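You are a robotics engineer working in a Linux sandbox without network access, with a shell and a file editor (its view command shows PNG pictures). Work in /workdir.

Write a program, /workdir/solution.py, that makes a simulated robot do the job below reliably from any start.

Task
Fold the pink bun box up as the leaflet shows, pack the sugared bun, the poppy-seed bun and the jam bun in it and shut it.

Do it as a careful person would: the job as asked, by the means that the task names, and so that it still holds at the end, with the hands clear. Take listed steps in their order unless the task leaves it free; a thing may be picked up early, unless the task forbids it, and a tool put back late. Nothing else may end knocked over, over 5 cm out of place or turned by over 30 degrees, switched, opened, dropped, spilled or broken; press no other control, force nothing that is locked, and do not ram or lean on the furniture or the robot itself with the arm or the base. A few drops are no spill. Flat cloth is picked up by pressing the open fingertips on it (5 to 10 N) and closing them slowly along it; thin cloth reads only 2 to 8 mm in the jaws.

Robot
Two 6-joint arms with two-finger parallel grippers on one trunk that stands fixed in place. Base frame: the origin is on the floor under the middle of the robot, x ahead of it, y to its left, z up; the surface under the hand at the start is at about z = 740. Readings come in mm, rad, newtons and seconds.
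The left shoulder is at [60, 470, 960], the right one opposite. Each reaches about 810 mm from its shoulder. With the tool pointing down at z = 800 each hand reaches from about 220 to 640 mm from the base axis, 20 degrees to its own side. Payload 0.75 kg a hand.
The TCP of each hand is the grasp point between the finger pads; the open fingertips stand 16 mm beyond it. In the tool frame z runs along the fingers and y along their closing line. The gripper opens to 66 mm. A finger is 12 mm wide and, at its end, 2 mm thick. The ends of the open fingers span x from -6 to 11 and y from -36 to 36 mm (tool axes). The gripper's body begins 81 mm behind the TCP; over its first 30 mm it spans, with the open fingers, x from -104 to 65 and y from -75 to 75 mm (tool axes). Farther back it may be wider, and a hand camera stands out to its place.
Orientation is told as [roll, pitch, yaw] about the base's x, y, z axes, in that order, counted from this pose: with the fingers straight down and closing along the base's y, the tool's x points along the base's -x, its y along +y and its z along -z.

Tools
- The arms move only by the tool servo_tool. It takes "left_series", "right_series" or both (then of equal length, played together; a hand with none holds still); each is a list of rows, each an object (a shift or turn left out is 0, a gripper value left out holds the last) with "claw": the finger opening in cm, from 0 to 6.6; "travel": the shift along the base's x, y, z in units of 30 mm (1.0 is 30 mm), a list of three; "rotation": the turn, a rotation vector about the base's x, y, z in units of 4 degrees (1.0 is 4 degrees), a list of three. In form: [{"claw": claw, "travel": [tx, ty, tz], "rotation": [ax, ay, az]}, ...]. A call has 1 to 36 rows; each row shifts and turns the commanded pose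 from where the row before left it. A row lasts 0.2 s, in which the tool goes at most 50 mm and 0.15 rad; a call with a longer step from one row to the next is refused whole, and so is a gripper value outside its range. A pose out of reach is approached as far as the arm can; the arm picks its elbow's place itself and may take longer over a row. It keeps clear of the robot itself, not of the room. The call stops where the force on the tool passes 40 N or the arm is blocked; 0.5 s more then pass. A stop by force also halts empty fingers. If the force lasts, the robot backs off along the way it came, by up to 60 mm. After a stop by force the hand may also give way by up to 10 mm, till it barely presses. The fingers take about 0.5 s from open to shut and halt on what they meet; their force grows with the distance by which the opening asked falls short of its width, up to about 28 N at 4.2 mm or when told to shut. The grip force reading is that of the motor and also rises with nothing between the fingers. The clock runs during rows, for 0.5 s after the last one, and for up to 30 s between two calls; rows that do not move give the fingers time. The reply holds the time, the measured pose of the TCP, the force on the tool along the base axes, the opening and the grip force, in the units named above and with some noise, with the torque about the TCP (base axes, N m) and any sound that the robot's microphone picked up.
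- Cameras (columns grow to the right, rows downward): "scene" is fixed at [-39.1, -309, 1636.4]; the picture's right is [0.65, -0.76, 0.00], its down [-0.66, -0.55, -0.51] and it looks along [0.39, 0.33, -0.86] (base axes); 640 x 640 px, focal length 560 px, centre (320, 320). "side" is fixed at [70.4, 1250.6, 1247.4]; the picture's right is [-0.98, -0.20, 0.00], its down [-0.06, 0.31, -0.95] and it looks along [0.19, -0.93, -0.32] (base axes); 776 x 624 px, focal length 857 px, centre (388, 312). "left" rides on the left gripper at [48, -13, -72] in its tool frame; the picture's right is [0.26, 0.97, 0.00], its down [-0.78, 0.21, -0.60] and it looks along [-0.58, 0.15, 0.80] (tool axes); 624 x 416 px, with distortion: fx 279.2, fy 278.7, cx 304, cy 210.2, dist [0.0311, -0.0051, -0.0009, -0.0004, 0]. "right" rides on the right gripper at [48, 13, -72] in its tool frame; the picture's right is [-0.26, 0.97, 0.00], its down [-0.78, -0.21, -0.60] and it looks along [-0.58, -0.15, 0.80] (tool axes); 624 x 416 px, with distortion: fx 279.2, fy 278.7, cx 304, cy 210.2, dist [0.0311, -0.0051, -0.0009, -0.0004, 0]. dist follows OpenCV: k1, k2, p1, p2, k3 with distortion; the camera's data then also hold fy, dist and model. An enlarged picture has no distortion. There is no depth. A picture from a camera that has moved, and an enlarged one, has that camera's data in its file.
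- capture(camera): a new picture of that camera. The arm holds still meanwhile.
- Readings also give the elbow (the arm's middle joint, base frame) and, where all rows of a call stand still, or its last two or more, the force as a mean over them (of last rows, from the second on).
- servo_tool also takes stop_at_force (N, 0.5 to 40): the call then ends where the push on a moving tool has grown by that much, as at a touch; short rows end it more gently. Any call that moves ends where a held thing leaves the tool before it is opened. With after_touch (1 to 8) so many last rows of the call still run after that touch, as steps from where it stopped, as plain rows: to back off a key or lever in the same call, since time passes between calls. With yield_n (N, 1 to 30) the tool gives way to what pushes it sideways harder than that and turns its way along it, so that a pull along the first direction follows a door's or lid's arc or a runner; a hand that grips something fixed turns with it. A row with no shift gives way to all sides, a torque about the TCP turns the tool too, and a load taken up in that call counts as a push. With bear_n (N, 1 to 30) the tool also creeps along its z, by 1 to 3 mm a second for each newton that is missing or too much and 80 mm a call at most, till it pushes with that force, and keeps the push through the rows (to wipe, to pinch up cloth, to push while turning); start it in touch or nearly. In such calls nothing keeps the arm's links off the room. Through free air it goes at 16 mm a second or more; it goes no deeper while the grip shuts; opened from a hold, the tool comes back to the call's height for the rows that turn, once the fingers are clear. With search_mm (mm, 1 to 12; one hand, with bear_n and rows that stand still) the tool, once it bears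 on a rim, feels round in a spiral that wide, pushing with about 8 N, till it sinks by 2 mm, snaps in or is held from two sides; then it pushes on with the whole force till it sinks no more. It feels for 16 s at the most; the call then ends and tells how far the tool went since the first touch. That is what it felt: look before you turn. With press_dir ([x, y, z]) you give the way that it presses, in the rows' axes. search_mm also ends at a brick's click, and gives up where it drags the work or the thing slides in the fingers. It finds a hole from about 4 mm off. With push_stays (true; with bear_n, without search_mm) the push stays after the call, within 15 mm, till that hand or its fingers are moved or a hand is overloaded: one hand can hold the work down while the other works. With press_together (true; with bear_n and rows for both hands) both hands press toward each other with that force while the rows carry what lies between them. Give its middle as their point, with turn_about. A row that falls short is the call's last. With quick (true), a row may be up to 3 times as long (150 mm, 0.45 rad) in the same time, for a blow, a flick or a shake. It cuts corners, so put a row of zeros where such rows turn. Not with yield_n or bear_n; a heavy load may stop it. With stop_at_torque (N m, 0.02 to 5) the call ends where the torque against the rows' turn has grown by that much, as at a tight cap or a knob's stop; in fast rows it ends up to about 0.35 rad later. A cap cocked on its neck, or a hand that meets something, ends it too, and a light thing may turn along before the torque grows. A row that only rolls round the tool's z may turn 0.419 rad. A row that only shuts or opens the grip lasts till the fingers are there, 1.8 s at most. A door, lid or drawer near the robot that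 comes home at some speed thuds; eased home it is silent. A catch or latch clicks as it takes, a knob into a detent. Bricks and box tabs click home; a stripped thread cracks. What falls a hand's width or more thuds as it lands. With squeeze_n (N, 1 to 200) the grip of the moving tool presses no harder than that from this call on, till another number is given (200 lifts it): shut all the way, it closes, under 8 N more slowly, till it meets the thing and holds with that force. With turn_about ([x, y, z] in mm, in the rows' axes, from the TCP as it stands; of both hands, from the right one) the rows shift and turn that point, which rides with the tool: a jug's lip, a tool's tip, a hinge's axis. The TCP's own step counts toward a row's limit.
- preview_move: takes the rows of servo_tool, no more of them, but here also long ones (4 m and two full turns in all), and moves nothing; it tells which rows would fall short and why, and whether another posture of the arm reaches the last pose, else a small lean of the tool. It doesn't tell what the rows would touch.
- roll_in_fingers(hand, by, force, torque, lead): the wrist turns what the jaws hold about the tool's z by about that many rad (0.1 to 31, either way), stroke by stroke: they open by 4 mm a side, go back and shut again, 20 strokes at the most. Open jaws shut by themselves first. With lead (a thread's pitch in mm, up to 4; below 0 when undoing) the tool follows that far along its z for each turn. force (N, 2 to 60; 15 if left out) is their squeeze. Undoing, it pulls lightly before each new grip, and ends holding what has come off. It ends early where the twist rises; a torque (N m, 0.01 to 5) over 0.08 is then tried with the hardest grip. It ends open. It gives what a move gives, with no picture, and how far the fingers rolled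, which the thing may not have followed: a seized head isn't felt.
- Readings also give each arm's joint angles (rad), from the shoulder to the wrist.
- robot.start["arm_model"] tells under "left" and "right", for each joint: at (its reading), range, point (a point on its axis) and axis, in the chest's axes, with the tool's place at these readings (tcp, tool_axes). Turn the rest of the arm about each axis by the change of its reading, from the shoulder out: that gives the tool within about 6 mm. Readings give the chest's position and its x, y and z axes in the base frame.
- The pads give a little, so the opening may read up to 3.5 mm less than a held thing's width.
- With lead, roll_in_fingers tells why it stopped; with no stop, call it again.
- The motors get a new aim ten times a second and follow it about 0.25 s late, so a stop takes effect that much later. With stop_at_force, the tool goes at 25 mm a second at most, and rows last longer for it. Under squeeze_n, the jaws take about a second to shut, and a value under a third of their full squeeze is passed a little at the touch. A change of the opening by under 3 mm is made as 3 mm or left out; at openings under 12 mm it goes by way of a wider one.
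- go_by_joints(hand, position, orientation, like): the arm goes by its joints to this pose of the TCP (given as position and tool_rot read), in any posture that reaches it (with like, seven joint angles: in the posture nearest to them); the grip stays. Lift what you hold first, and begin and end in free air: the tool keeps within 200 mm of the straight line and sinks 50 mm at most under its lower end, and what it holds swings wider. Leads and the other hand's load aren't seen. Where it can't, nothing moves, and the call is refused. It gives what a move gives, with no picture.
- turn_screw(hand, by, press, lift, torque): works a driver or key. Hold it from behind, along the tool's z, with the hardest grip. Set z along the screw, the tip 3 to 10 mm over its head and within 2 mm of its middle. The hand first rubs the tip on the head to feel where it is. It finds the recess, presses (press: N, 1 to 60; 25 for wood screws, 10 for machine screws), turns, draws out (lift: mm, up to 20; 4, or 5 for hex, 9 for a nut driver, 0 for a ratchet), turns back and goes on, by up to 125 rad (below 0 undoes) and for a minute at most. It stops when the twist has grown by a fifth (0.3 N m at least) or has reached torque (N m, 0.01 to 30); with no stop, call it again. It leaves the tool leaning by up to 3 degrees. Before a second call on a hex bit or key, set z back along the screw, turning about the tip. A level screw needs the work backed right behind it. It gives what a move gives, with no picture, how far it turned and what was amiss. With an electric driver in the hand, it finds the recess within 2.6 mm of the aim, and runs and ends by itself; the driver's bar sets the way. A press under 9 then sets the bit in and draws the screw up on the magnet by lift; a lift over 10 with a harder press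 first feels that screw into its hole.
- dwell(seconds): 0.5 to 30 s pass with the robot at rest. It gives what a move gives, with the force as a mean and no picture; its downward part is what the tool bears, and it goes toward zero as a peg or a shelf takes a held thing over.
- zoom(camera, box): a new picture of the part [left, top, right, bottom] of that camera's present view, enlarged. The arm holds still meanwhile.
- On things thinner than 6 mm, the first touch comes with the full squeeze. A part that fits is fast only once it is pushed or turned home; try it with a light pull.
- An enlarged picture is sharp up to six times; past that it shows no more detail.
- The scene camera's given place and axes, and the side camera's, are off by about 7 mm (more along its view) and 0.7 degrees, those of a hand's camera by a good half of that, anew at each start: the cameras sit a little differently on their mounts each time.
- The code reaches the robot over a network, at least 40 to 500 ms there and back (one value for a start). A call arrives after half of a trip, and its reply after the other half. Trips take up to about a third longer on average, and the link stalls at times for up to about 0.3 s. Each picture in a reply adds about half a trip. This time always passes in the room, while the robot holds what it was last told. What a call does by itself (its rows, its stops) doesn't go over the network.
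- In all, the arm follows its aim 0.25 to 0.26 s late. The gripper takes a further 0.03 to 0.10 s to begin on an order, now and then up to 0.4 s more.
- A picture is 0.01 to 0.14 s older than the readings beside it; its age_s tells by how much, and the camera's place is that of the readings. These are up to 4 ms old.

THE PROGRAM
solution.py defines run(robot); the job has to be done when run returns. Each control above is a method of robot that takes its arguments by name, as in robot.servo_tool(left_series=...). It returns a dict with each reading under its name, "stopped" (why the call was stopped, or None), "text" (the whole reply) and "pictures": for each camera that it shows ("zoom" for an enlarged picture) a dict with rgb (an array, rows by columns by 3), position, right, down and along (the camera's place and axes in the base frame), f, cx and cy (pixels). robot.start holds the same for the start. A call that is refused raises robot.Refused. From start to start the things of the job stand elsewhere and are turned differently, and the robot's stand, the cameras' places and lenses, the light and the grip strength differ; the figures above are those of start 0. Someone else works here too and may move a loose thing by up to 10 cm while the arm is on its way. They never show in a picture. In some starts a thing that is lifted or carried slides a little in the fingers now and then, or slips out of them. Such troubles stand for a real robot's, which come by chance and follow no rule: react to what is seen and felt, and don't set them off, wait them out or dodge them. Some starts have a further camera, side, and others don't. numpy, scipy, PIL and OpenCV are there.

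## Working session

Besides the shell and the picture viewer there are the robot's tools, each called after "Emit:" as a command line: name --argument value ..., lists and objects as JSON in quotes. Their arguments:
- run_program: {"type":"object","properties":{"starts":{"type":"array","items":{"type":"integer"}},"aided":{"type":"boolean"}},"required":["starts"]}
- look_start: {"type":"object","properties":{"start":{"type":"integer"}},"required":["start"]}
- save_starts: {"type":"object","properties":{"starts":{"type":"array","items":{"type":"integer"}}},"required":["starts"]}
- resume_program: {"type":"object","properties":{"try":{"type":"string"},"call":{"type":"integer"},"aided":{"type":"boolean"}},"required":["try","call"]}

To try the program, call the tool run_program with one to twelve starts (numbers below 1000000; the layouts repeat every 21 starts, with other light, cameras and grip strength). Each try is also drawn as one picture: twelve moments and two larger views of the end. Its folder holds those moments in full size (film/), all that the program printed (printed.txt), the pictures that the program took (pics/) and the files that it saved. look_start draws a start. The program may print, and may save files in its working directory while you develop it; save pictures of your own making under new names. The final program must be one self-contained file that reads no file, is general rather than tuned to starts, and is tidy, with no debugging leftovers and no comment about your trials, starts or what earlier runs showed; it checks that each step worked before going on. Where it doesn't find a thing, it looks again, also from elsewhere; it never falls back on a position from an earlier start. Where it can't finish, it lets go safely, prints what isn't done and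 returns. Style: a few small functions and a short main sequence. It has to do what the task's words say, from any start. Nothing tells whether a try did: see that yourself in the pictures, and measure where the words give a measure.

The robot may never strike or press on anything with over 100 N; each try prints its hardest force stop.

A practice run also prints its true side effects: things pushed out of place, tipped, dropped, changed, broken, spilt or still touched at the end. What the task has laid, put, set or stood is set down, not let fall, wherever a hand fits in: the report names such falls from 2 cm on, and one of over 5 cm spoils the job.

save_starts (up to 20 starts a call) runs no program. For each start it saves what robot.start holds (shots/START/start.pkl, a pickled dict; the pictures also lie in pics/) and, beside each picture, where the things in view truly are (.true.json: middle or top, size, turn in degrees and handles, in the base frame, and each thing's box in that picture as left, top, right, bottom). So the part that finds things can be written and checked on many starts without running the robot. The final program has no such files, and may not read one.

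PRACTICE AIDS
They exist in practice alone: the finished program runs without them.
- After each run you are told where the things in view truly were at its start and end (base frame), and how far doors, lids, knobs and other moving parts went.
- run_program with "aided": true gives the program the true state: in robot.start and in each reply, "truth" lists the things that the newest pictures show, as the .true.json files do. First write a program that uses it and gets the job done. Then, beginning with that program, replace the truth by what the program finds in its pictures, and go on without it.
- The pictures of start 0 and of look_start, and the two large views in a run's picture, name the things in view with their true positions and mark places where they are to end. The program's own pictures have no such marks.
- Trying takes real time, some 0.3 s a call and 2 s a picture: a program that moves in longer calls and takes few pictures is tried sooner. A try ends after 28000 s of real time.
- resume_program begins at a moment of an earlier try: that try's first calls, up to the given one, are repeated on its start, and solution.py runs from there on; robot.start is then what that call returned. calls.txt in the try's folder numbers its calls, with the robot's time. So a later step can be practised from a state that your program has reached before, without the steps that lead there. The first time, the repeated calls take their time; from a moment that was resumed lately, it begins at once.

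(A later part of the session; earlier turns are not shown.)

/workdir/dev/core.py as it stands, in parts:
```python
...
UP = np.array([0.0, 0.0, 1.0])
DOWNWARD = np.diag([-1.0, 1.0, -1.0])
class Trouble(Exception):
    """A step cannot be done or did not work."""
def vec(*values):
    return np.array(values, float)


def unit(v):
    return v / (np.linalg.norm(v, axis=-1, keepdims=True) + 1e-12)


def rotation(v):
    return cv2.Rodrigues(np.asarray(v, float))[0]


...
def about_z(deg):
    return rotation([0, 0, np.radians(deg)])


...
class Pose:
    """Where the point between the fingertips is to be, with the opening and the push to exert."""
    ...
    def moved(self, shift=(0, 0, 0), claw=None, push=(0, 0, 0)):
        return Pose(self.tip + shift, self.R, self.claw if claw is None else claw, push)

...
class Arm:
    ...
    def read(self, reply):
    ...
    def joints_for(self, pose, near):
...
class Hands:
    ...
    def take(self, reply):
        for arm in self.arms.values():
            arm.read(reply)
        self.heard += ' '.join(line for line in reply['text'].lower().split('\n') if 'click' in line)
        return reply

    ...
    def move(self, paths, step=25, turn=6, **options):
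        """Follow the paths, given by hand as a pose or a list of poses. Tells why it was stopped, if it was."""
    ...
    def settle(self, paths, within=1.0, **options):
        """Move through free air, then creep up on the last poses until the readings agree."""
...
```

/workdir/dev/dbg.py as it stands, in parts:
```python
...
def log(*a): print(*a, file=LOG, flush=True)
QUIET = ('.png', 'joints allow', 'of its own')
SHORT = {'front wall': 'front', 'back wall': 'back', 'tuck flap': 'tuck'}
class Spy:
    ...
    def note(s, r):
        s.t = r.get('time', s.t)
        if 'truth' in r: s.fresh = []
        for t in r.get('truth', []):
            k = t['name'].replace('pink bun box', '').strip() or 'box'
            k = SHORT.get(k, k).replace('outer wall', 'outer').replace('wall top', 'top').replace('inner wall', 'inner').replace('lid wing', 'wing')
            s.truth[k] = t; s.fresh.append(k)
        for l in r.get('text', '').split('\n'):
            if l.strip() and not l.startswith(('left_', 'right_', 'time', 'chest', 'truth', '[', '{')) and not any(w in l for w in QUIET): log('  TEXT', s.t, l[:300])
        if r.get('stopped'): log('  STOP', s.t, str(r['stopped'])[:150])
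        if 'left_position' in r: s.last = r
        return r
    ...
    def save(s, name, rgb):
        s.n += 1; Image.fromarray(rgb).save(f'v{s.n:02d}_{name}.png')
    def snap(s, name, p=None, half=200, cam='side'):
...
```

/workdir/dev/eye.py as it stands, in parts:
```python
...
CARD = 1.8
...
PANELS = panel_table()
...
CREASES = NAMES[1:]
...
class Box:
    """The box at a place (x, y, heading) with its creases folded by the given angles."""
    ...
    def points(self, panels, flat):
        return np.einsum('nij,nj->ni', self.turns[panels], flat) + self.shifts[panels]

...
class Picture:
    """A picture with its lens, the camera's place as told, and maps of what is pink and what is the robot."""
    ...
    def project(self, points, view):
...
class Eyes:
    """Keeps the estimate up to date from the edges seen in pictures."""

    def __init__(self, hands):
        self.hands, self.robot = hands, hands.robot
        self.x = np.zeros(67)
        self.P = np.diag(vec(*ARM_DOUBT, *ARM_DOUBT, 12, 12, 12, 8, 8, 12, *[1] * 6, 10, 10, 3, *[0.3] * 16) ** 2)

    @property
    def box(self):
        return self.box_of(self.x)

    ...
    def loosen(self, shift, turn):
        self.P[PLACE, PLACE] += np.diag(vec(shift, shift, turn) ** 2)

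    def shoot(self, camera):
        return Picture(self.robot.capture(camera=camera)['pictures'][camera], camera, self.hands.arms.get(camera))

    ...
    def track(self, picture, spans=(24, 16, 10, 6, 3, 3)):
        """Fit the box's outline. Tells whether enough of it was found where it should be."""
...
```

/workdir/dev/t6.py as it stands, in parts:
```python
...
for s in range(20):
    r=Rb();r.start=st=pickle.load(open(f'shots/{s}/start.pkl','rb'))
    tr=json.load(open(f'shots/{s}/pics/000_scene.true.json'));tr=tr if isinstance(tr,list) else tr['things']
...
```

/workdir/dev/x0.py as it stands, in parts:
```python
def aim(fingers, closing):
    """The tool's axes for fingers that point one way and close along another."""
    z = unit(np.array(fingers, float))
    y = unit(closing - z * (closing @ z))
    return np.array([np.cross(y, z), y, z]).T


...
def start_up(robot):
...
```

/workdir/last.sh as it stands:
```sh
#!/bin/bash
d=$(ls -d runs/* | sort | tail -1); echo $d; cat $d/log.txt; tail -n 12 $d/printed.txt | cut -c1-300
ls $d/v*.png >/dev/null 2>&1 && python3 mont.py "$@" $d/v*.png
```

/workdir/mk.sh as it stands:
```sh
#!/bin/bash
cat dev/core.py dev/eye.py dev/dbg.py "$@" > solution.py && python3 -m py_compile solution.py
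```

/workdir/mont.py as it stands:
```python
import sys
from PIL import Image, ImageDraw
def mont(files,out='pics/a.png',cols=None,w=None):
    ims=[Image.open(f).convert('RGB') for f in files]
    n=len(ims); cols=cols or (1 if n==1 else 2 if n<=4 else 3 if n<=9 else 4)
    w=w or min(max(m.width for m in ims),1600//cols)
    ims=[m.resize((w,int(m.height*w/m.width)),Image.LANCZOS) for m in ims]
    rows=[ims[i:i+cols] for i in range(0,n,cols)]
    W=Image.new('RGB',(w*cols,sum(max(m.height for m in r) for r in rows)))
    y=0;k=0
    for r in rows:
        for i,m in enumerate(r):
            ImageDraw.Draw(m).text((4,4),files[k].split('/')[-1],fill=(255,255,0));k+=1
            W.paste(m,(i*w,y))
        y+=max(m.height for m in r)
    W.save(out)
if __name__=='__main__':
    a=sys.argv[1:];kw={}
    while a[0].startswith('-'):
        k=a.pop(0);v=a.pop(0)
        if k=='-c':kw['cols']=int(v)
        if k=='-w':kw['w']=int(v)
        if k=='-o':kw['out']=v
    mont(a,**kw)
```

```bash
cd /workdir && ./last.sh -c 3
```

```text
runs/011_start14
  TEXT 7.1 taken
  TEXT 9.3 taken
  TEXT 12.4 taken
  TEXT 14.8 taken
  TEXT 17.0 taken
  TEXT 22.1 taken
  TEXT 24.4 taken
  TEXT 27.4 taken
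  TEXT 29.8 taken
  TEXT 31.9 taken
box [320.4  96.    8.4] [319.0, 96.0, 741.0] 8 t0 
press t=42 l tip[ 0.2 50.8  0.7] off[ 0.2  0.8 -1.1] F[-0.6  0.8  3.8] w66.0 | [318.0, 96.0, 741.0] 8 t0 
dragged t=45 l tip[58.1 53.8  0.4] off[-5.3 -1.5 -1.4] F[-2.   0.9  2.9] w66.0 | [358.0, 103.0, 741.0] 5 t0 
  TEXT 47.4 taken
True [362.8 104.6   5. ] [358.0, 103.0, 741.0] 5 t0 
above t=52 l tip[-83.3  55.5   8.6] off[-0.4  0.5 -0.5] F[ 0.8 -1.2  0. ] w66.0 | [358.0, 103.0, 741.0] 5 t0 
  TEXT 52.2 taken
down t=54 l tip[-83.   55.1  -0.3] off[ 0.   0.1 -1.4] F[ 0.2 -1.3 -0.2] w66.0 | [358.0, 103.0, 741.0] 5 t0 
  TEXT 54.2 taken
  TEXT 54.2 taken
shut t=61 l tip[-83.3  56.6  -0. ] off[-0.3  1.6 -1.1] F[ 0.4 -0.7  1.8] w58.2 | [360.0, 104.0, 741.0] 4 t0 
a3 t=63 l tip[-81.7  55.5   2.4] off[-2.6  0.5 -1. ] F[-0.8 -0.1  2.6] w57.9 | [361.0, 103.0, 741.0] 4 t0 front=4
a8 t=64 l tip[-79.9  55.6   4.3] off[-1.1  0.6 -1.5] F[ 0.6 -0.1  0.6] w43.8 | [358.0, 103.0, 741.0] 5 t0 
a15 t=67 l tip[-80.2  57.7   6. ] off[-2.   2.7 -3.4] F[-2.5  2.3 -0.4] w5.7 | [358.0, 103.0, 741.0] 5 t0 
a25 t=69 l tip[-78.3  57.5  10.8] off[-1.9  2.5 -3.3] F[-0.7  0.4 -0.7] w0.0 | [358.0, 103.0, 741.0] 5 t0 
a35 t=72 l tip[-75.8  57.6  15.6] off[-2.   2.6 -2.9] F[-3.4  1.7 -0.7] w0.0 | [358.0, 103.0, 741.0] 5 t0 
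  TEXT 71.6 taken
  TEXT 71.6 taken
open t=74 l tip[-77.2  56.2  20.3] off[-3.4  1.2  1.8] F[-2.2  1.5  5.7] w64.8 | [364.0, 102.0, 741.0] 5 t0 
up t=76 l tip[-75.2  56.9  77.8] off[-1.3  1.9 -0.7] F[-1.   0.7 -1.2] w66.0 | [364.0, 102.0, 741.0] 5 t0 
wait t=81 l tip[-75.   56.8  78.2] off[-1.1  1.8 -0.3] F[-0.5  0.4 -0.9] w66.0 | [364.0, 102.0, 741.0] 5 t0 
760 left hand would fall short: row 5, 6, 7, 8, 9, 10 (row 5: the arm would meet the robot's body; short by 30.0 mm and 0.0 rad; no clear posture reaches the last pose from here)
800 left hand would fall short: row 5, 6, 7, 8, 9, 10 (row 5: the arm would meet the robot's body; short by 15.0 mm and 0.0 rad; no clear posture reaches the last pose from here)
830 every row is in reach
760 left hand would fall short: row 6, 7, 8, 9, 10 (row 6: the arm would meet the robot's body; short by 23.0 mm and 0.0 rad; no clear posture reaches the last pose from here)
800 left hand would fall short: row 6, 7, 8, 9, 10 (row 6: the arm would meet the robot's body; short by 9.0 mm and 0.0 rad; no clear posture reaches the last pose from here)
830 every row is in reach
760 left hand would fall short: row 6, 7, 8, 9, 10 (row 6: the arm would meet the robot's body; short by 31.0 mm and 0.0 rad; no clear posture reaches the last pose from here)
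800 left hand would fall short: row 6, 7, 8, 9, 10 (row 6: the arm would meet the robot's body; short by 14.0 mm and 0.0 rad; no clear posture reaches the last pose from here)
830 every row is in reach
760 left hand would fall short: row 3, 4, 5, 6, 7, 8, 9, 10 (row 3: the arm would meet the robot's body; short by 11.0 mm and 0.0 rad; no clear posture reaches the last pose from here)
800 left hand would fall short: row 6, 7, 8, 9, 10 (row 6: the arm would meet the robot's body; short by 26.0 mm and 0.0 rad; no clear posture reaches the last pose from here)
830 every row is in reach
```

View /workdir/pics/a.png

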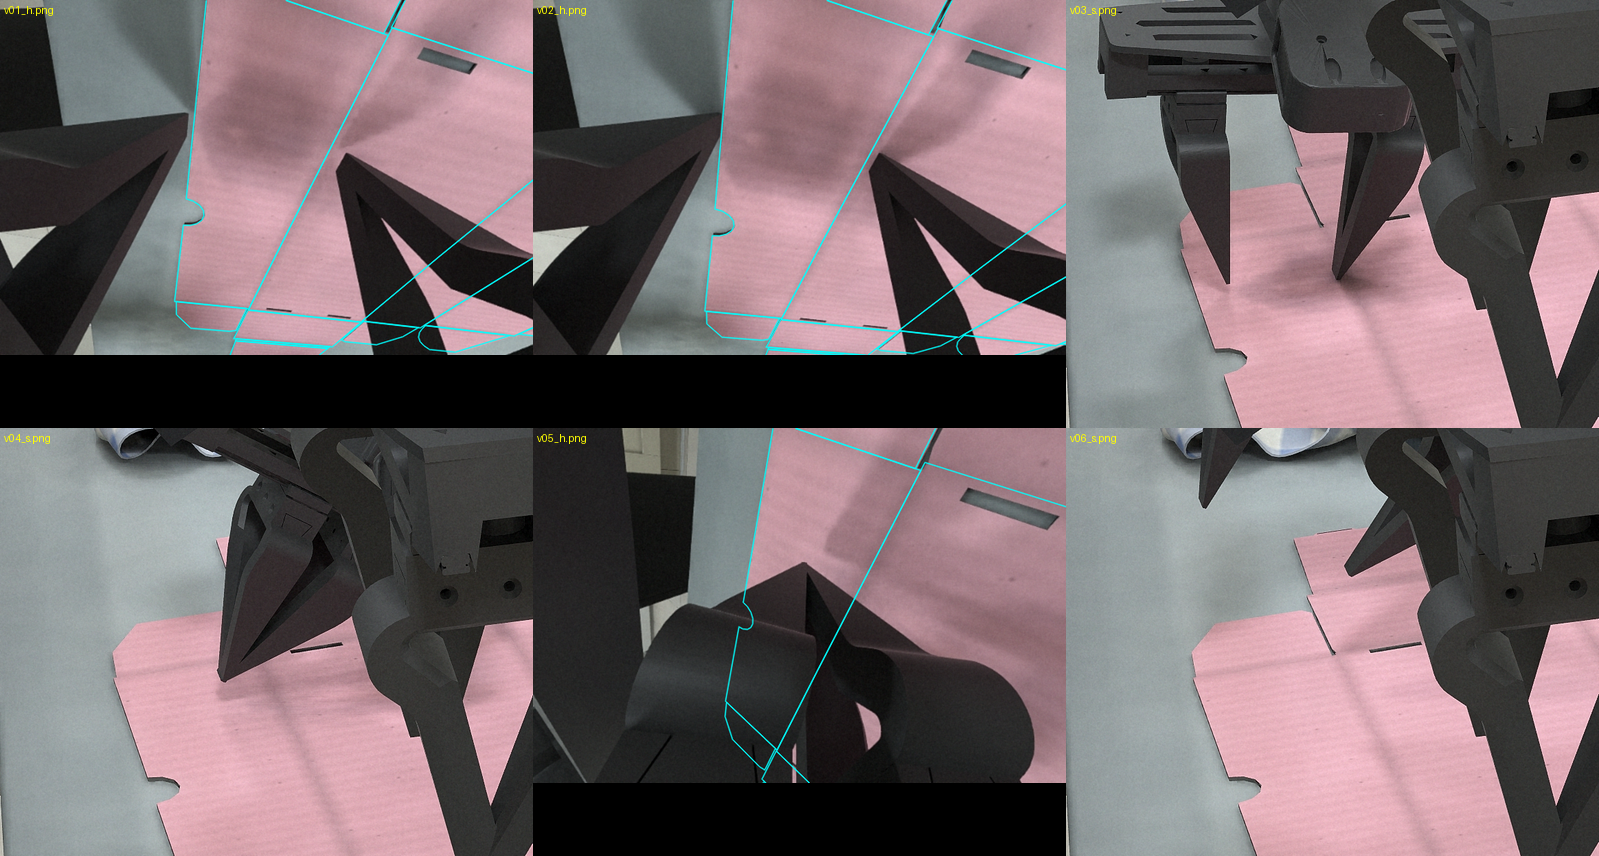

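```bash
cd /workdir && cat > dev/t7.py <<'E'
import sys,pickle,json,glob
exec(open('dev/core.py').read());exec(open('dev/eye.py').read())
tiles=[]
for s in range(20):
    T={}
    for f in glob.glob(f'shots/{s}/pics/*.true.json'):
        tr=json.load(open(f));tr=tr if isinstance(tr,list) else tr['things']
        for t in tr: T[t['name']]=t
    st=pickle.load(open(f'shots/{s}/start.pkl','rb'))
    k=3.2;px=lambda p:np.round(np.c_[(620-np.array(p)[:,1])/k,(850-np.array(p)[:,0])/k]).astype(np.int32)
    Y,X=np.meshgrid(620-np.arange(350)*k,850-np.arange(240)*k);P=np.stack([X,Y,X*0+740],-1)
    im=np.zeros((240,350,3),np.uint8)
    for c in ('side','scene'):
        if c in st['pictures']:
            p=Picture(st['pictures'][c],c);q=p.project(P,p.told).astype(np.float32);w=cv2.remap(p.rgb,q[...,0],q[...,1],1)
            m=w.mean(2)>np.where(im.mean(2)>70,70,im.mean(2));im[m]=w[m]
    b=T['pink bun box'];B=Box([*b['centre'][:2],b['yaw']+90],dict.fromkeys(CREASES,0))
    for i,(_,_,_,o) in enumerate(PANELS.values()): cv2.polylines(im,[px(B.points(np.full(len(o),i),np.c_[o,o[:,0]*0]))],True,(200,0,100),1)
    for n,t in T.items():
        if 'box' in n or 'size' not in t: continue
        c=np.array(t.get('centre',t.get('top')));R=about_z(t.get('yaw',0));sz=t['size']
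        cv2.polylines(im,[px([c+R@vec(a*sz[0]/2,b*sz[1]/2,0) for a,b in((1,1),(1,-1),(-1,-1),(-1,1))])],True,(255,255,0),1)
    for y in (470,-470): cv2.circle(im,tuple(px([[60,y]])[0]),int(595/k),(0,255,255),1)
    cv2.polylines(im,[px([[160,620],[160,-500]])],False,(255,0,0),1)
    cv2.putText(im,str(s),(3,15),0,.6,(255,255,255),2);tiles.append(im)
cv2.imwrite('pics/a.png',np.vstack([np.hstack(tiles[i:i+4]) for i in range(0,20,4)])[...,::-1])
E
python3 dev/t7.py
```

```text
(no output)
```

View /workdir/pics/a.png

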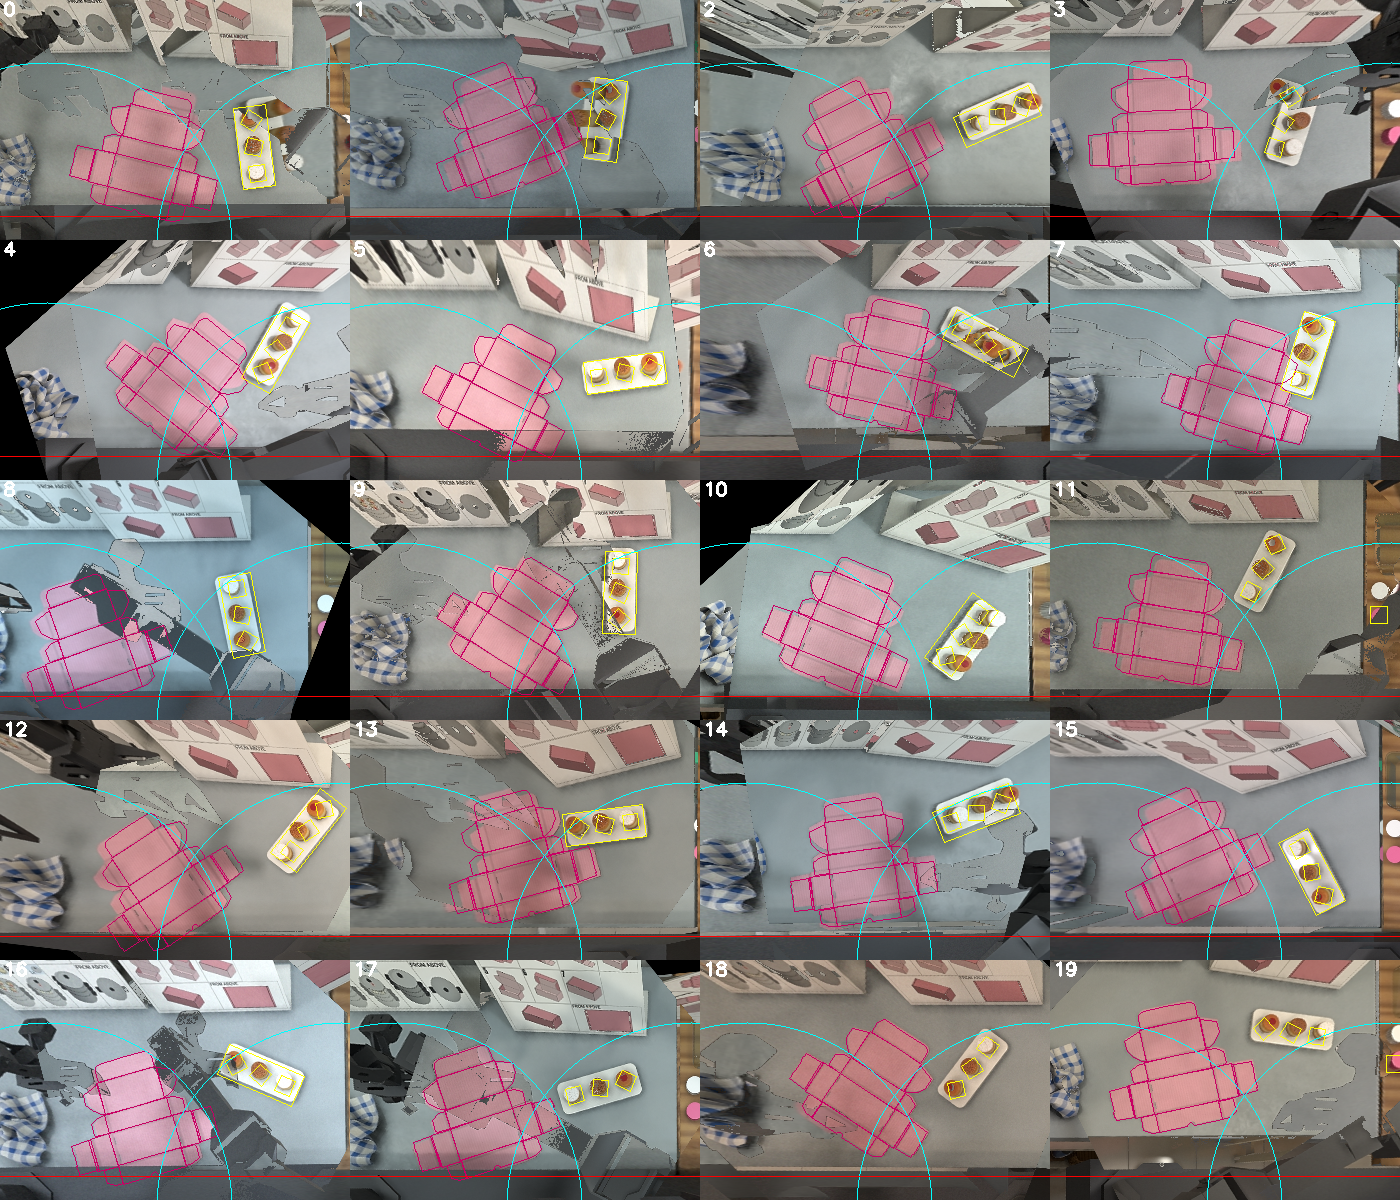

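```bash
cd /workdir && sed -i "s/QUIET = ('.png',/QUIET = ('.png', 'taken',/" dev/dbg.py && cat >> dev/x0.py <<'E'


def natural(arm, fingers, closing, tip):
    """Of the two ways round, the one with the wrist nearest its middle."""
    best = None
    for s in (1, -1):
        R = aim(fingers, closing * s)
        try:
            q = arm.joints_for(Pose(tip, R), vec(0, 0, 1.5, 0, 1.5, 0))
        except Trouble:
            continue
        cost = abs(q[3]) + abs(q[5])
        if best is None or cost < best[0]: best = cost, R
    if best is None: raise Trouble('no way round')
    return best[1]


def hold(H, E, name, u, v, tilt=35, push=10):
    arm = H.arms[name]; p = E.box.at(u, v, CARD); out = unit((p - arm.shoulder) * [1, 1, 0])
    R = natural(arm, out * np.sin(np.radians(tilt)) - UP * np.cos(np.radians(tilt)), np.cross(UP, out), p)
    P = Pose(p + UP * 4.9 * np.sin(np.radians(tilt)), R, 60)
    H.settle({name: [P.moved(UP * 70 - out * 40), P.moved(UP * 6)]})
    H.move({name: P.moved(push=-UP * push)}, step=3); st(H, E, 'hold', name)
    return P
E
cat > dev/e8.py <<'E'
def run(robot):
    robot, H, E, park = start_up(robot); b = E.box; L = H.arms['left']
    U, V = b.R[:, 0], b.R[:, 1]
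    hold(H, E, 'right', -40, -60)
    def lift(hinge, out, length, P, lean=10, tops=(35,), quiet=False):
        n = -out * np.cos(np.radians(lean)) + UP * np.sin(np.radians(lean))
        R = natural(L, -out * np.sin(np.radians(lean)) - UP * np.cos(np.radians(lean)), n, hinge + out * length)
        def at(a, gap=0, push=0, down=0):
            d = out * np.cos(np.radians(a)) + UP * np.sin(np.radians(a))
            return Pose(hinge + d * (length + gap) + n * 33 + UP * 0.3, R, 66, -d * push - UP * down)
        for top in tops:
            H.settle({'left': [at(0, 5).moved(UP * 60), at(0, 5).moved(UP * 5)]})
            H.move({'left': at(0, 4, down=2)}, step=2); st(H, E, 'down', 'left')
            robot.capture(camera='left')
            H.move({'left': [at(0, 0, down=1), at(0, 0, P)]}, step=2); st(H, E, 'push', 'left')
            for a in [a for a in (5, 10, 20, 35, 50, 65) if a <= top]:
                H.move({'left': at(a, 0, P)}, step=2); st(H, E, f'a{a}', 'left')
            robot.save('h', robot.capture(camera='left')['pictures']['left']['rgb'])
            H.move({'left': [at(top, 12), at(top, 12).moved(UP * 30)]}, step=6); st(H, E, 'free', 'left')
            H.take(robot.dwell(seconds=3)); st(H, E, 'wait', 'left')
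            H.move({'left': L.goal.moved(UP * 60)})
    lift(b.at(-79, 103.5), V, 48.3, 6, tops=(50,))
    lift(b.at(0, 105.7), V, 125.3, 6, tops=(50,))
    lift(b.at(79, 103.5), V, 48.3, 4, tops=(20,))
    lift(b.at(179, 98), V, 52.6, 4, tops=(35,))
    robot.snap('s', b.at(0, 100, 30), 250)
E
./mk.sh dev/x0.py dev/e8.py
```

```text
(no output)
```

Emit:
run_program --starts '[14]' --aided true

```text
start 14: the program ran to its end; ended at 154 s after 91 calls; force stops 0; side effects: bb box is still touched; bb box front is still touched; picture: runs/012_start14/film.png
truly, at the start (base frame, mm): pink bun box middle [319.0, 96.0, 741.0], turned -82.0 degrees; sugared bun middle [524.0, -184.0, 762.0], turned 21.0 degrees; pink bun box inside top [323.0, 96.0, 742.0], turned -82.0 degrees; poppy-seed bun middle [554.0, -263.0, 762.0], turned 91.0 degrees; jam bun middle [584.0, -342.0, 762.0], turned 161.0 degrees; pink bun box back wall middle [402.0, 108.0, 741.0], turned to -0.0 degrees (shut 90.0, open 0.0); bun platter middle [554.0, -263.0, 745.0], turned -159.0 degrees; pink bun box front wall middle [235.0, 84.0, 741.0], turned to 0.0 degrees (shut 90.0, open 0.0); pink bun box left outer wall middle [299.0, 232.0, 741.0], turned to -0.0 degrees (shut 90.0, open 0.0); pink bun box left back ear middle [383.0, 233.0, 741.0], turned to 0.0 degrees (shut 90.0, open 0.0); pink bun box right outer wall middle [338.0, -40.0, 741.0], turned to -0.0 degrees (shut 90.0, open 0.0); pink bun box right back ear middle [418.0, -18.0, 741.0], turned to 0.0 degrees (shut 90.0, open 0.0); pink bun box lid middle [485.0, 119.0, 741.0], turned to -0.0 degrees (shut 90.0, open 0.0); pink bun box left front ear middle [219.0, 210.0, 741.0], turned to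 -0.0 degrees (shut 90.0, open 0.0); pink bun box left wall top middle [295.0, 264.0, 741.0], turned to 0.0 degrees (shut 90.0, open 0.0); pink bun box right front ear middle [254.0, -41.0, 741.0], turned to -0.0 degrees (shut 90.0, open 0.0)
truly, at the end (base frame, mm): pink bun box middle [321.0, 95.0, 741.0], turned -83.0 degrees; sugared bun middle [524.0, -184.0, 762.0], turned 21.0 degrees; pink bun box inside top [325.0, 95.0, 742.0], turned -83.0 degrees; poppy-seed bun middle [554.0, -263.0, 762.0], turned 91.0 degrees; jam bun middle [584.0, -342.0, 762.0], turned 161.0 degrees; pink bun box right front ear middle [253.0, -41.0, 741.0], turned to 0.0 degrees (shut 90.0, open 0.0); pink bun box front wall middle [237.0, 85.0, 741.0], turned to 0.0 degrees (shut 90.0, open 0.0); pink bun box right outer wall middle [337.0, -41.0, 741.0], turned to 0.0 degrees (shut 90.0, open 0.0); pink bun box right wall top middle [341.0, -74.0, 741.0], turned to -0.0 degrees (shut 90.0, open 0.0); pink bun box right back ear middle [418.0, -21.0, 741.0], turned to 0.0 degrees (shut 90.0, open 0.0); pink bun box right inner wall middle [345.0, -107.0, 741.0], turned to -0.0 degrees (shut 90.0, open 0.0); pink bun box back wall middle [405.0, 105.0, 741.0], turned to -0.0 degrees (shut 90.0, open 0.0); pink bun box left lid wing middle [475.0, 235.0, 741.0], turned to 0.0 degrees (shut 90.0, open 0.0); pink bun box left back ear middle [389.0, 231.0, 741.0], turned to 0.7 degrees (shut 90.0, open 0.0); pink bun box lid middle [488.0, 114.0, 741.0], turned to -0.0 degrees (shut 90.0, open 0.0); pink bun box left front ear middle [224.0, 212.0, 741.0], turned to 0.0 degrees (shut 90.0, open 0.0)
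truly, parts that move: pink bun box back wall turns from 90 (shut) to 0 (open) degrees: -0 at the start, -0 to -0 on the way, -0 at the end; pink bun box front wall turns from 90 (shut) to 0 (open) degrees: 0 at the start, 0 to 0 on the way, 0 at the end; pink bun box left outer wall turns from 90 (shut) to 0 (open) degrees: -0 at the start, -0 to -0 on the way, 0 at the end; pink bun box left back ear turns from 90 (shut) to 0 (open) degrees: 0 at the start, 0 to 4 on the way, 0.7 at the end; pink bun box right outer wall turns from 90 (shut) to 0 (open) degrees: -0 at the start, -0 to -0 on the way, 0 at the end; pink bun box right back ear turns from 90 (shut) to 0 (open) degrees: 0 at the start, 0 to 0 on the way, 0 at the end; pink bun box lid turns from 90 (shut) to 0 (open) degrees: -0 at the start, -0 to -0 on the way, -0 at the end; pink bun box left front ear turns from 90 (shut) to 0 (open) degrees: -0 at the start, -0 to -0 on the way, 0 at the end
```

```bash
cd /workdir && ./last.sh -c 3
```

```text
runs/012_start14
box [320.9  96.1   8.4] [319.0, 96.0, 741.0] 8 t0 
hold t=46 r tip[-40.2 -60.8   3.5] off[-0.2 -0.8 -1.1] F[-2.  -1.3  9.2] w60.0 | [319.0, 97.0, 741.0] 8 t0 
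down t=51 l tip[-79.1 124.4   6.5] off[-0.1  1.1  0.4] F[-1.   0.1 -0.6] w66.0 | [319.0, 97.0, 741.0] 8 t0 
push t=52 l tip[-78.8 115.5   8.3] off[ 0.2 -3.8  2.3] F[-0.9  1.  -4. ] w66.0 | [319.0, 97.0, 741.0] 8 t0 
a5 t=54 l tip[-76.7 113.3  14.1] off[ 2.3 -5.8  3.8] F[1.3 0.2 0. ] w66.0 | [319.0, 97.0, 741.0] 8 t0 
a10 t=56 l tip[-76.2 111.2  20.2] off[ 2.8 -7.4  5.8] F[ 0.5 -0.3 -1.7] w66.0 | [319.0, 97.0, 741.0] 8 t0 
a20 t=58 l tip[-77.2 110.   26.9] off[ 1.8 -6.4  4.3] F[ 1.2 -1.8 -0.9] w66.0 | [319.0, 97.0, 741.0] 8 t0 
a35 t=60 l tip[-78.3 106.7  36. ] off[ 0.7 -3.9  2.2] F[-0.3 -0.7 -1.3] w66.0 | [319.0, 97.0, 741.0] 8 t0 
a50 t=62 l tip[-79.1 101.8  44.5] off[-0.1 -0.2  1.5] F[-0.7  1.8 -1.8] w66.0 | [319.0, 97.0, 741.0] 8 t0 
free t=65 l tip[-77.8 112.7  83.3] off[1.2 3.  1. ] F[-0.4 -0.5 -2.2] w66.0 | [319.0, 97.0, 741.0] 8 t0 
wait t=68 l tip[-77.7 112.4  83.6] off[1.3 2.6 1.3] F[ 0.3  0.4 -1.6] w66.0 | [319.0, 97.0, 741.0] 8 t0 
down t=79 l tip[ -0.2 203.1   6.2] off[-0.2  0.6  0.2] F[ 0.1 -1.5 -0.8] w66.0 | [319.0, 97.0, 741.0] 8 t0 
push t=81 l tip[ -0.1 193.3   7.3] off[-0.1 -5.2  1.3] F[ 1.2 -1.3 -3.1] w66.0 | [319.0, 97.0, 741.0] 8 t0 
a5 t=83 l tip[  1.2 190.9  19.8] off[ 1.2 -7.1  2.8] F[ 1.3 -0.3 -0.3] w66.0 | [319.0, 97.0, 741.0] 8 t0 
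a10 t=86 l tip[ -0.3 189.   29.8] off[-0.3 -7.6  2.1] F[ 0.7 -0.5 -0.8] w66.0 | [319.0, 97.0, 741.0] 8 t0 
a20 t=89 l tip[ -0.3 184.9  50. ] off[-0.3 -6.   1.2] F[ 0.3 -0.2 -0.5] w66.0 | [319.0, 97.0, 741.0] 8 t0 
a35 t=94 l tip[ -1.5 172.   77.4] off[-1.5 -3.8 -0.5] F[-0.3  0.9 -1. ] w66.0 | [319.0, 97.0, 741.0] 8 t0 
a50 t=98 l tip[ -3.2 150.5 101.2] off[-3.2 -3.3 -0.9] F[-0.  -0.2 -0.4] w66.0 | [319.0, 97.0, 741.0] 8 t0 
free t=100 l tip[  0.8 161.7 141.8] off[0.8 0.3 0.6] F[ 1.7 -0.8  0.2] w66.0 | [319.0, 97.0, 741.0] 8 t0 
wait t=104 l tip[  0.6 161.8 141.8] off[0.6 0.3 0.6] F[ 1.5 -0.8 -0.4] w66.0 | [319.0, 97.0, 741.0] 8 t0 
down t=114 l tip[ 78.7 124.2   4.7] off[-0.3  0.9 -1.3] F[-1.   0.8 -0.6] w66.0 | [319.0, 97.0, 741.0] 8 t0 
push t=115 l tip[ 80.2 118.5   5.9] off[ 1.2 -0.8 -0.1] F[ 0.   5.6 -1.2] w66.0 | [319.0, 96.0, 741.0] 8 t0 
a5 t=117 l tip[ 80.4 118.2   9.3] off[ 1.4 -0.9 -0.9] F[ 1.   3.3 -0.7] w66.0 | [319.0, 96.0, 741.0] 8 t0 lbe=4
a10 t=118 l tip[ 75.9 111.4  14.2] off[-3.1 -7.2 -0.2] F[-0.1  1.4 -0.7] w66.0 | [319.0, 96.0, 741.0] 8 t0 lbe=1
a20 t=120 l tip[ 75.4 109.2  22.1] off[-3.6 -7.1 -0.5] F[ 0.4 -0.9 -0.5] w66.0 | [319.0, 96.0, 741.0] 8 t0 lbe=1
free t=123 l tip[ 80.  127.   55.8] off[ 1.  -0.7 -0.8] F[-0.9  0.1  0.1] w66.0 | [319.0, 96.0, 741.0] 8 t0 lbe=1
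wait t=127 l tip[ 80.1 126.7  56. ] off[ 1.1 -1.  -0.6] F[-0.3  0.3 -0. ] w66.0 | [319.0, 96.0, 741.0] 8 t0 lbe=1
down t=137 l tip[177.8 123.6   3.6] off[-1.2  1.5 -2.4] F[-2.9  2.1  0.2] w66.0 | [319.0, 96.0, 741.0] 8 t0 lbe=1
push t=139 l tip[177.  112.    5.1] off[-2.  -6.1 -0.9] F[-0.1  1.8 -0.2] w66.0 | [321.0, 95.0, 741.0] 7 t0 lbe=1
a5 t=140 l tip[174.3 109.2   8.7] off[-4.7 -8.7 -1.9] F[-2.2  1.7 -0.9] w66.0 | [321.0, 95.0, 741.0] 7 t0 lbe=1
a10 t=142 l tip[175.2 107.8  14.2] off[-3.8 -9.5 -0.9] F[ 3.7 -1.9 -1.1] w66.0 | [321.0, 95.0, 741.0] 7 t0 lbe=1
a20 t=144 l tip[174.5 104.7  22.4] off[ -4.5 -10.2  -1.6] F[ 2.4 -0.9  0.2] w66.0 | [321.0, 95.0, 741.0] 7 t0 lbe=1
a35 t=146 l tip[173.8 100.6  32.5] off[-5.2 -7.9 -3.7] F[ 2.2 -0.9 -0.7] w66.0 | [321.0, 95.0, 741.0] 7 t0 lbe=1
free t=149 l tip[178.6 119.5  71.1] off[-0.4  1.1 -2. ] F[-1.5  1.4 -1.6] w66.0 | [321.0, 95.0, 741.0] 7 t0 lbe=1
wait t=152 l tip[178.7 119.3  71.5] off[-0.3  0.9 -1.6] F[-0.2  0.1 -0.8] w66.0 | [321.0, 95.0, 741.0] 7 t0 lbe=1
```

```bash
cd /workdir && cat > dev/e8.py <<'E'
def run(robot):
    robot, H, E, park = start_up(robot); b = E.box; L = H.arms['left']
    U, V = b.R[:, 0], b.R[:, 1]
    P0 = hold(H, E, 'right', -20, -60, push=14)
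    def lift(hinge, out, length, P, lean, top, step):
        n = -out * np.cos(np.radians(lean)) + UP * np.sin(np.radians(lean))
        R = natural(L, -out * np.sin(np.radians(lean)) - UP * np.cos(np.radians(lean)), n, hinge + out * length)
        def at(a, gap=0, push=0, down=0):
            d = out * np.cos(np.radians(a)) + UP * np.sin(np.radians(a))
            return Pose(hinge + d * (length + gap) + n * 33, R, 66, -d * push - UP * down)
        H.settle({'left': [at(0, 5).moved(UP * 60), at(0, 4).moved(UP * 5)]})
        robot.capture(camera='left')
        H.move({'left': [at(0, 3, down=4), at(0, 0, 3, down=4), at(0, 0, P, down=3)]}, step=2); st(H, E, 'push', 'left')
        H.move({'left': [at(a, 0, P) for a in np.linspace(0, top, 4)[1:]]}, step=step); st(H, E, f'a{top}', 'left')
        robot.save('h', robot.capture(camera='left')['pictures']['left']['rgb'])
        H.take(robot.dwell(seconds=2)); st(H, E, 'wait', 'left')
        H.move({'left': [at(top, 12), at(top, 12).moved(UP * 50)]}, step=10); st(H, E, 'free', 'left')
    def pinch(hinge, out, length, push, squeeze, top):
        ax = np.cross(out, UP); R0 = natural(L, -UP, out, hinge + out * length)
        inner = hinge + out * (length + 2.5 - 66) + UP * CARD
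        def at(a, w, push=0, claw=66):
            R = rotation(ax * np.radians(a)); return Pose(inner + R @ (out * w / 2), R @ R0, claw, -UP * push)
        H.settle({'left': [at(-1.4, 66).moved(UP * 60), at(-1.4, 66).moved(UP * 5)]})
        robot.capture(camera='left')
        H.move({'left': at(-1.4, 66, push)}, step=2); st(H, E, 'down', 'left')
        H.take(robot.servo_tool(left_series=[{'claw': 0}] * 2, squeeze_n=squeeze)); st(H, E, 'shut', 'left'); L.goal.claw = 0
        H.move({'left': [at(a, 63, push, 0) for a in np.linspace(0, top, 4)[1:]]}, turn=6); st(H, E, f'a{top}', 'left')
        robot.save('h', robot.capture(camera='left')['pictures']['left']['rgb'])
        H.take(robot.dwell(seconds=2)); st(H, E, 'wait', 'left')
        H.take(robot.servo_tool(left_series=[{'claw': 6.6}] * 2, squeeze_n=200)); L.goal.claw = 66
        H.move({'left': L.goal.moved(UP * 70 + out * 10)}); st(H, E, 'free', 'left')
    lift(b.at(-79, 103.5), V, 48.3, 8, 2, 35, 12)
    lift(b.at(79, 103.5), V, 48.3, 6, 10, 35, 12)
    lift(b.at(0, 105.7), V, 125.3, 6, 3, 30, 25)
    H.move({'right': [P0.moved(UP * 60), park['right']]})
    E.loosen(10, 4); H.move({'left': Pose(b.at(60, 100, 150), DOWNWARD, 66)}); E.track(E.shoot('left')); b = E.box; U, V = b.R[:, 0], b.R[:, 1]
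    pinch(b.at(179, 98), V, 52.6, 15, 6, 25)
    H.move({'left': Pose(b.at(60, 100, 150), DOWNWARD, 66)}); E.loosen(10, 4); E.track(E.shoot('left')); b = E.box; U, V = b.R[:, 0], b.R[:, 1]
    pinch(b.at(220, 55), U, 56, 12, 5, 20)
    robot.snap('s', b.at(0, 100, 30), 250)
E
./mk.sh dev/x0.py dev/e8.py
```

```text
(no output)
```

Emit:
run_program --starts '[14]' --aided true

```text
start 14: the program crashed; ended at 49 s after 31 calls; force stops 0; side effects: bb box is still touched; picture: runs/013_start14/film.png
truly, at the start (base frame, mm): pink bun box middle [319.0, 96.0, 741.0], turned -82.0 degrees; sugared bun middle [524.0, -184.0, 762.0], turned 21.0 degrees; pink bun box inside top [323.0, 96.0, 742.0], turned -82.0 degrees; poppy-seed bun middle [554.0, -263.0, 762.0], turned 91.0 degrees; jam bun middle [584.0, -342.0, 762.0], turned 161.0 degrees; pink bun box back wall middle [402.0, 108.0, 741.0], turned to -0.0 degrees (shut 90.0, open 0.0); bun platter middle [554.0, -263.0, 745.0], turned -159.0 degrees; pink bun box front wall middle [235.0, 84.0, 741.0], turned to 0.0 degrees (shut 90.0, open 0.0); pink bun box left outer wall middle [299.0, 232.0, 741.0], turned to -0.0 degrees (shut 90.0, open 0.0); pink bun box left back ear middle [383.0, 233.0, 741.0], turned to 0.0 degrees (shut 90.0, open 0.0); pink bun box right outer wall middle [338.0, -40.0, 741.0], turned to -0.0 degrees (shut 90.0, open 0.0); pink bun box right back ear middle [418.0, -18.0, 741.0], turned to 0.0 degrees (shut 90.0, open 0.0); pink bun box lid middle [485.0, 119.0, 741.0], turned to -0.0 degrees (shut 90.0, open 0.0); pink bun box left front ear middle [219.0, 210.0, 741.0], turned to -0.0 degrees (shut 90.0, open 0.0); pink bun box left wall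 top middle [295.0, 264.0, 741.0], turned to 0.0 degrees (shut 90.0, open 0.0); pink bun box right front ear middle [254.0, -41.0, 741.0], turned to -0.0 degrees (shut 90.0, open 0.0)
truly, at the end (base frame, mm): pink bun box middle [319.0, 97.0, 741.0], turned -82.0 degrees; sugared bun middle [524.0, -184.0, 762.0], turned 21.0 degrees; pink bun box inside top [323.0, 97.0, 742.0], turned -82.0 degrees; poppy-seed bun middle [554.0, -263.0, 762.0], turned 91.0 degrees; jam bun middle [584.0, -342.0, 762.0], turned 161.0 degrees; pink bun box left front ear middle [219.0, 211.0, 741.0], turned to 0.0 degrees (shut 90.0, open 0.0); pink bun box right outer wall middle [338.0, -39.0, 741.0], turned to 0.0 degrees (shut 90.0, open 0.0); pink bun box left outer wall middle [300.0, 232.0, 741.0], turned to 0.1 degrees (shut 90.0, open 0.0); pink bun box right front ear middle [255.0, -40.0, 741.0], turned to 0.0 degrees (shut 90.0, open 0.0); pink bun box front wall middle [236.0, 85.0, 741.0], turned to 0.1 degrees (shut 90.0, open 0.0); pink bun box left wall top middle [295.0, 265.0, 741.0], turned to -0.0 degrees (shut 90.0, open 0.0); pink bun box right wall top middle [343.0, -72.0, 741.0], turned to -0.0 degrees (shut 90.0, open 0.0); pink bun box left inner wall middle [291.0, 298.0, 741.0], turned to -0.0 degrees (shut 90.0, open 0.0); pink bun box right back ear middle [419.0, -17.0, 741.0], turned to 0.0 degrees (shut 90.0, open 0.0); pink bun box back wall middle [403.0, 109.0, 741.0], turned to 0.0 degrees (shut 90.0, open 0.0); pink bun box right inner wall middle [347.0, -104.0, 741.0], turned to -0.0 degrees (shut 90.0, open 0.0)
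truly, parts that move: pink bun box back wall turns from 90 (shut) to 0 (open) degrees: -0 at the start, -0 to -0 on the way, 0 at the end; pink bun box front wall turns from 90 (shut) to 0 (open) degrees: 0 at the start, 0 to 0.1 on the way, 0.1 at the end; pink bun box left outer wall turns from 90 (shut) to 0 (open) degrees: -0 at the start, -0 to 0.1 on the way, 0.1 at the end; pink bun box left back ear turns from 90 (shut) to 0 (open) degrees: 0 at the start, 0 to 0 on the way, 0 at the end; pink bun box right outer wall turns from 90 (shut) to 0 (open) degrees: -0 at the start, -0 to -0 on the way, 0 at the end; pink bun box right back ear turns from 90 (shut) to 0 (open) degrees: 0 at the start, 0 to 0 on the way, 0 at the end; pink bun box lid turns from 90 (shut) to 0 (open) degrees: -0 at the start, -0 to -0 on the way, -0 at the end; pink bun box left front ear turns from 90 (shut) to 0 (open) degrees: -0 at the start, -0 to -0 on the way, 0 at the end
Traceback (most recent call last):
  File "solution.py", line 750, in run
    lift(b.at(-79, 103.5), V, 48.3, 8, 2, 35, 12)
    ~~~~^^^^^^^^^^^^^^^^^^^^^^^^^^^^^^^^^^^^^^^^^
  File "solution.py", line 729, in lift
    H.settle({'left': [at(0, 5).moved(UP * 60), at(0, 4).moved(UP * 5)]})
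    ~~~~~~~~^^^^^^^^^^^^^^^^^^^^^^^^^^^^^^^^^^^^^^^^^^^^^^^^^^^^^^^^^^^^^
  File "solution.py", line 242, in settle
    stopped = self.move(paths, **options)
  File "solution.py", line 232, in move
    raise Trouble('an arm cannot go where it has to')
<run_path>.Trouble: an arm cannot go where it has to
```

```bash
cd /workdir && ./last.sh -c 3
```

```text
runs/013_start14
box [320.4  95.9   8.4] [319.0, 96.0, 741.0] 8 t0 
hold t=46 r tip[-21.5 -60.7   3.6] off[-1.5 -0.7 -1. ] F[-0.4 -0.1 11. ] w60.0 | [319.0, 97.0, 741.0] 8 t0 
  TEXT 49.0 left hand out of reach, approached as far as the arm can: row 12 (row 12: the arm would meet the robot's body; short by 3.0 mm and 0.0 rad)
  File "solution.py", line 750, in run
    lift(b.at(-79, 103.5), V, 48.3, 8, 2, 35, 12)
    ~~~~^^^^^^^^^^^^^^^^^^^^^^^^^^^^^^^^^^^^^^^^^
  File "solution.py", line 729, in lift
    H.settle({'left': [at(0, 5).moved(UP * 60), at(0, 4).moved(UP * 5)]})
    ~~~~~~~~^^^^^^^^^^^^^^^^^^^^^^^^^^^^^^^^^^^^^^^^^^^^^^^^^^^^^^^^^^^^^
  File "solution.py", line 242, in settle
    stopped = self.move(paths, **options)
  File "solution.py", line 232, in move
    raise Trouble('an arm cannot go where it has to')
<run_path>.Trouble: an arm cannot go where it has to
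```

```bash
cd /workdir && sed -i "s/robot, H, E, park = start_up(robot); b = E.box;/robot, H, E, park = start_up(robot); drag(H, E, 'left', (355, 100, 4), push=9); H.move({'left': park['left']}); b = E.box;/; s/hold(H, E, 'right', -20, -60, push=14)/hold(H, E, 'right', -20, -72, push=14)/" dev/e8.py && ./mk.sh dev/x0.py dev/e8.py
```

```text
(no output)
```

Emit:
run_program --starts '[14]' --aided true

```text
start 14: the program crashed; ended at 134 s after 80 calls; force stops 0; side effects: none; picture: runs/014_start14/film.png
truly, at the start (base frame, mm): pink bun box middle [319.0, 96.0, 741.0], turned -82.0 degrees; sugared bun middle [524.0, -184.0, 762.0], turned 21.0 degrees; pink bun box inside top [323.0, 96.0, 742.0], turned -82.0 degrees; poppy-seed bun middle [554.0, -263.0, 762.0], turned 91.0 degrees; jam bun middle [584.0, -342.0, 762.0], turned 161.0 degrees; pink bun box back wall middle [402.0, 108.0, 741.0], turned to -0.0 degrees (shut 90.0, open 0.0); bun platter middle [554.0, -263.0, 745.0], turned -159.0 degrees; pink bun box front wall middle [235.0, 84.0, 741.0], turned to 0.0 degrees (shut 90.0, open 0.0); pink bun box left outer wall middle [299.0, 232.0, 741.0], turned to -0.0 degrees (shut 90.0, open 0.0); pink bun box left back ear middle [383.0, 233.0, 741.0], turned to 0.0 degrees (shut 90.0, open 0.0); pink bun box right outer wall middle [338.0, -40.0, 741.0], turned to -0.0 degrees (shut 90.0, open 0.0); pink bun box right back ear middle [418.0, -18.0, 741.0], turned to 0.0 degrees (shut 90.0, open 0.0); pink bun box lid middle [485.0, 119.0, 741.0], turned to -0.0 degrees (shut 90.0, open 0.0); pink bun box left front ear middle [219.0, 210.0, 741.0], turned to -0.0 degrees (shut 90.0, open 0.0); pink bun box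 left wall top middle [295.0, 264.0, 741.0], turned to 0.0 degrees (shut 90.0, open 0.0); pink bun box right front ear middle [254.0, -41.0, 741.0], turned to -0.0 degrees (shut 90.0, open 0.0)
truly, at the end (base frame, mm): pink bun box middle [345.0, 92.0, 741.0], turned -85.0 degrees; sugared bun middle [524.0, -184.0, 762.0], turned 21.0 degrees; pink bun box inside top [349.0, 92.0, 742.0], turned -85.0 degrees; poppy-seed bun middle [554.0, -263.0, 762.0], turned 91.0 degrees; jam bun middle [584.0, -342.0, 762.0], turned 161.0 degrees; pink bun box left back ear middle [417.0, 224.0, 747.0], turned to 13.7 degrees (shut 90.0, open 0.0); pink bun box left outer wall middle [334.0, 228.0, 741.0], turned to 0.0 degrees (shut 90.0, open 0.0); pink bun box left wall top middle [331.0, 262.0, 741.0], turned to 2.1 degrees (shut 90.0, open 0.0); pink bun box left lid wing middle [504.0, 226.0, 745.0], turned to 11.0 degrees (shut 90.0, open 0.0); pink bun box back wall middle [430.0, 99.0, 741.0], turned to -0.0 degrees (shut 90.0, open 0.0); pink bun box left inner wall middle [329.0, 294.0, 743.0], turned to 1.8 degrees (shut 90.0, open 0.0); pink bun box left front ear middle [252.0, 211.0, 747.0], turned to 13.9 degrees (shut 90.0, open 0.0); pink bun box lid middle [513.0, 106.0, 741.0], turned to 0.0 degrees (shut 90.0, open 0.0); pink bun box front wall middle [261.0, 85.0, 741.0], turned to 0.0 degrees (shut 90.0, open 0.0); pink bun box tuck flap middle [593.0, 112.0, 741.0], turned to 0.4 degrees (shut 90.0, open 0.0); pink bun box right back ear middle [438.0, -28.0, 741.0], turned to 0.2 degrees (shut 90.0, open 0.0)
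truly, parts that move: pink bun box back wall turns from 90 (shut) to 0 (open) degrees: -0 at the start, -0.1 to -0 on the way, -0 at the end; pink bun box front wall turns from 90 (shut) to 0 (open) degrees: 0 at the start, 0 to 0.1 on the way, 0 at the end; pink bun box left outer wall turns from 90 (shut) to 0 (open) degrees: -0 at the start, -0 to -0 on the way, 0 at the end; pink bun box left back ear turns from 90 (shut) to 0 (open) degrees: 0 at the start, 0 to 33.6 on the way, 13.7 at the end; pink bun box right outer wall turns from 90 (shut) to 0 (open) degrees: -0 at the start, -0 to 0.2 on the way, 0.2 at the end; pink bun box right back ear turns from 90 (shut) to 0 (open) degrees: 0 at the start, 0 to 0.2 on the way, 0.2 at the end; pink bun box lid turns from 90 (shut) to 0 (open) degrees: -0 at the start, -0 to -0 on the way, 0 at the end; pink bun box left front ear turns from 90 (shut) to 0 (open) degrees: -0 at the start, -0 to 34.1 on the way, 13.9 at the end
Traceback (most recent call last):
  File "solution.py", line 757, in run
    pinch(b.at(220, 55), U, 56, 12, 5, 20)
    ~~~~~^^^^^^^^^^^^^^^^^^^^^^^^^^^^^^^^^
  File "solution.py", line 737, in pinch
    ax = np.cross(out, UP); R0 = natural(L, -UP, out, hinge + out * length)
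                                 ~~~~~~~^^^^^^^^^^^^^^^^^^^^^^^^^^^^^^^^^^^
  File "solution.py", line 708, in natural
    if best is None: raise Trouble('no way round')
                     ^^^^^^^^^^^^^^^^^^^^^^^^^^^^^
<run_path>.Trouble: no way round
```

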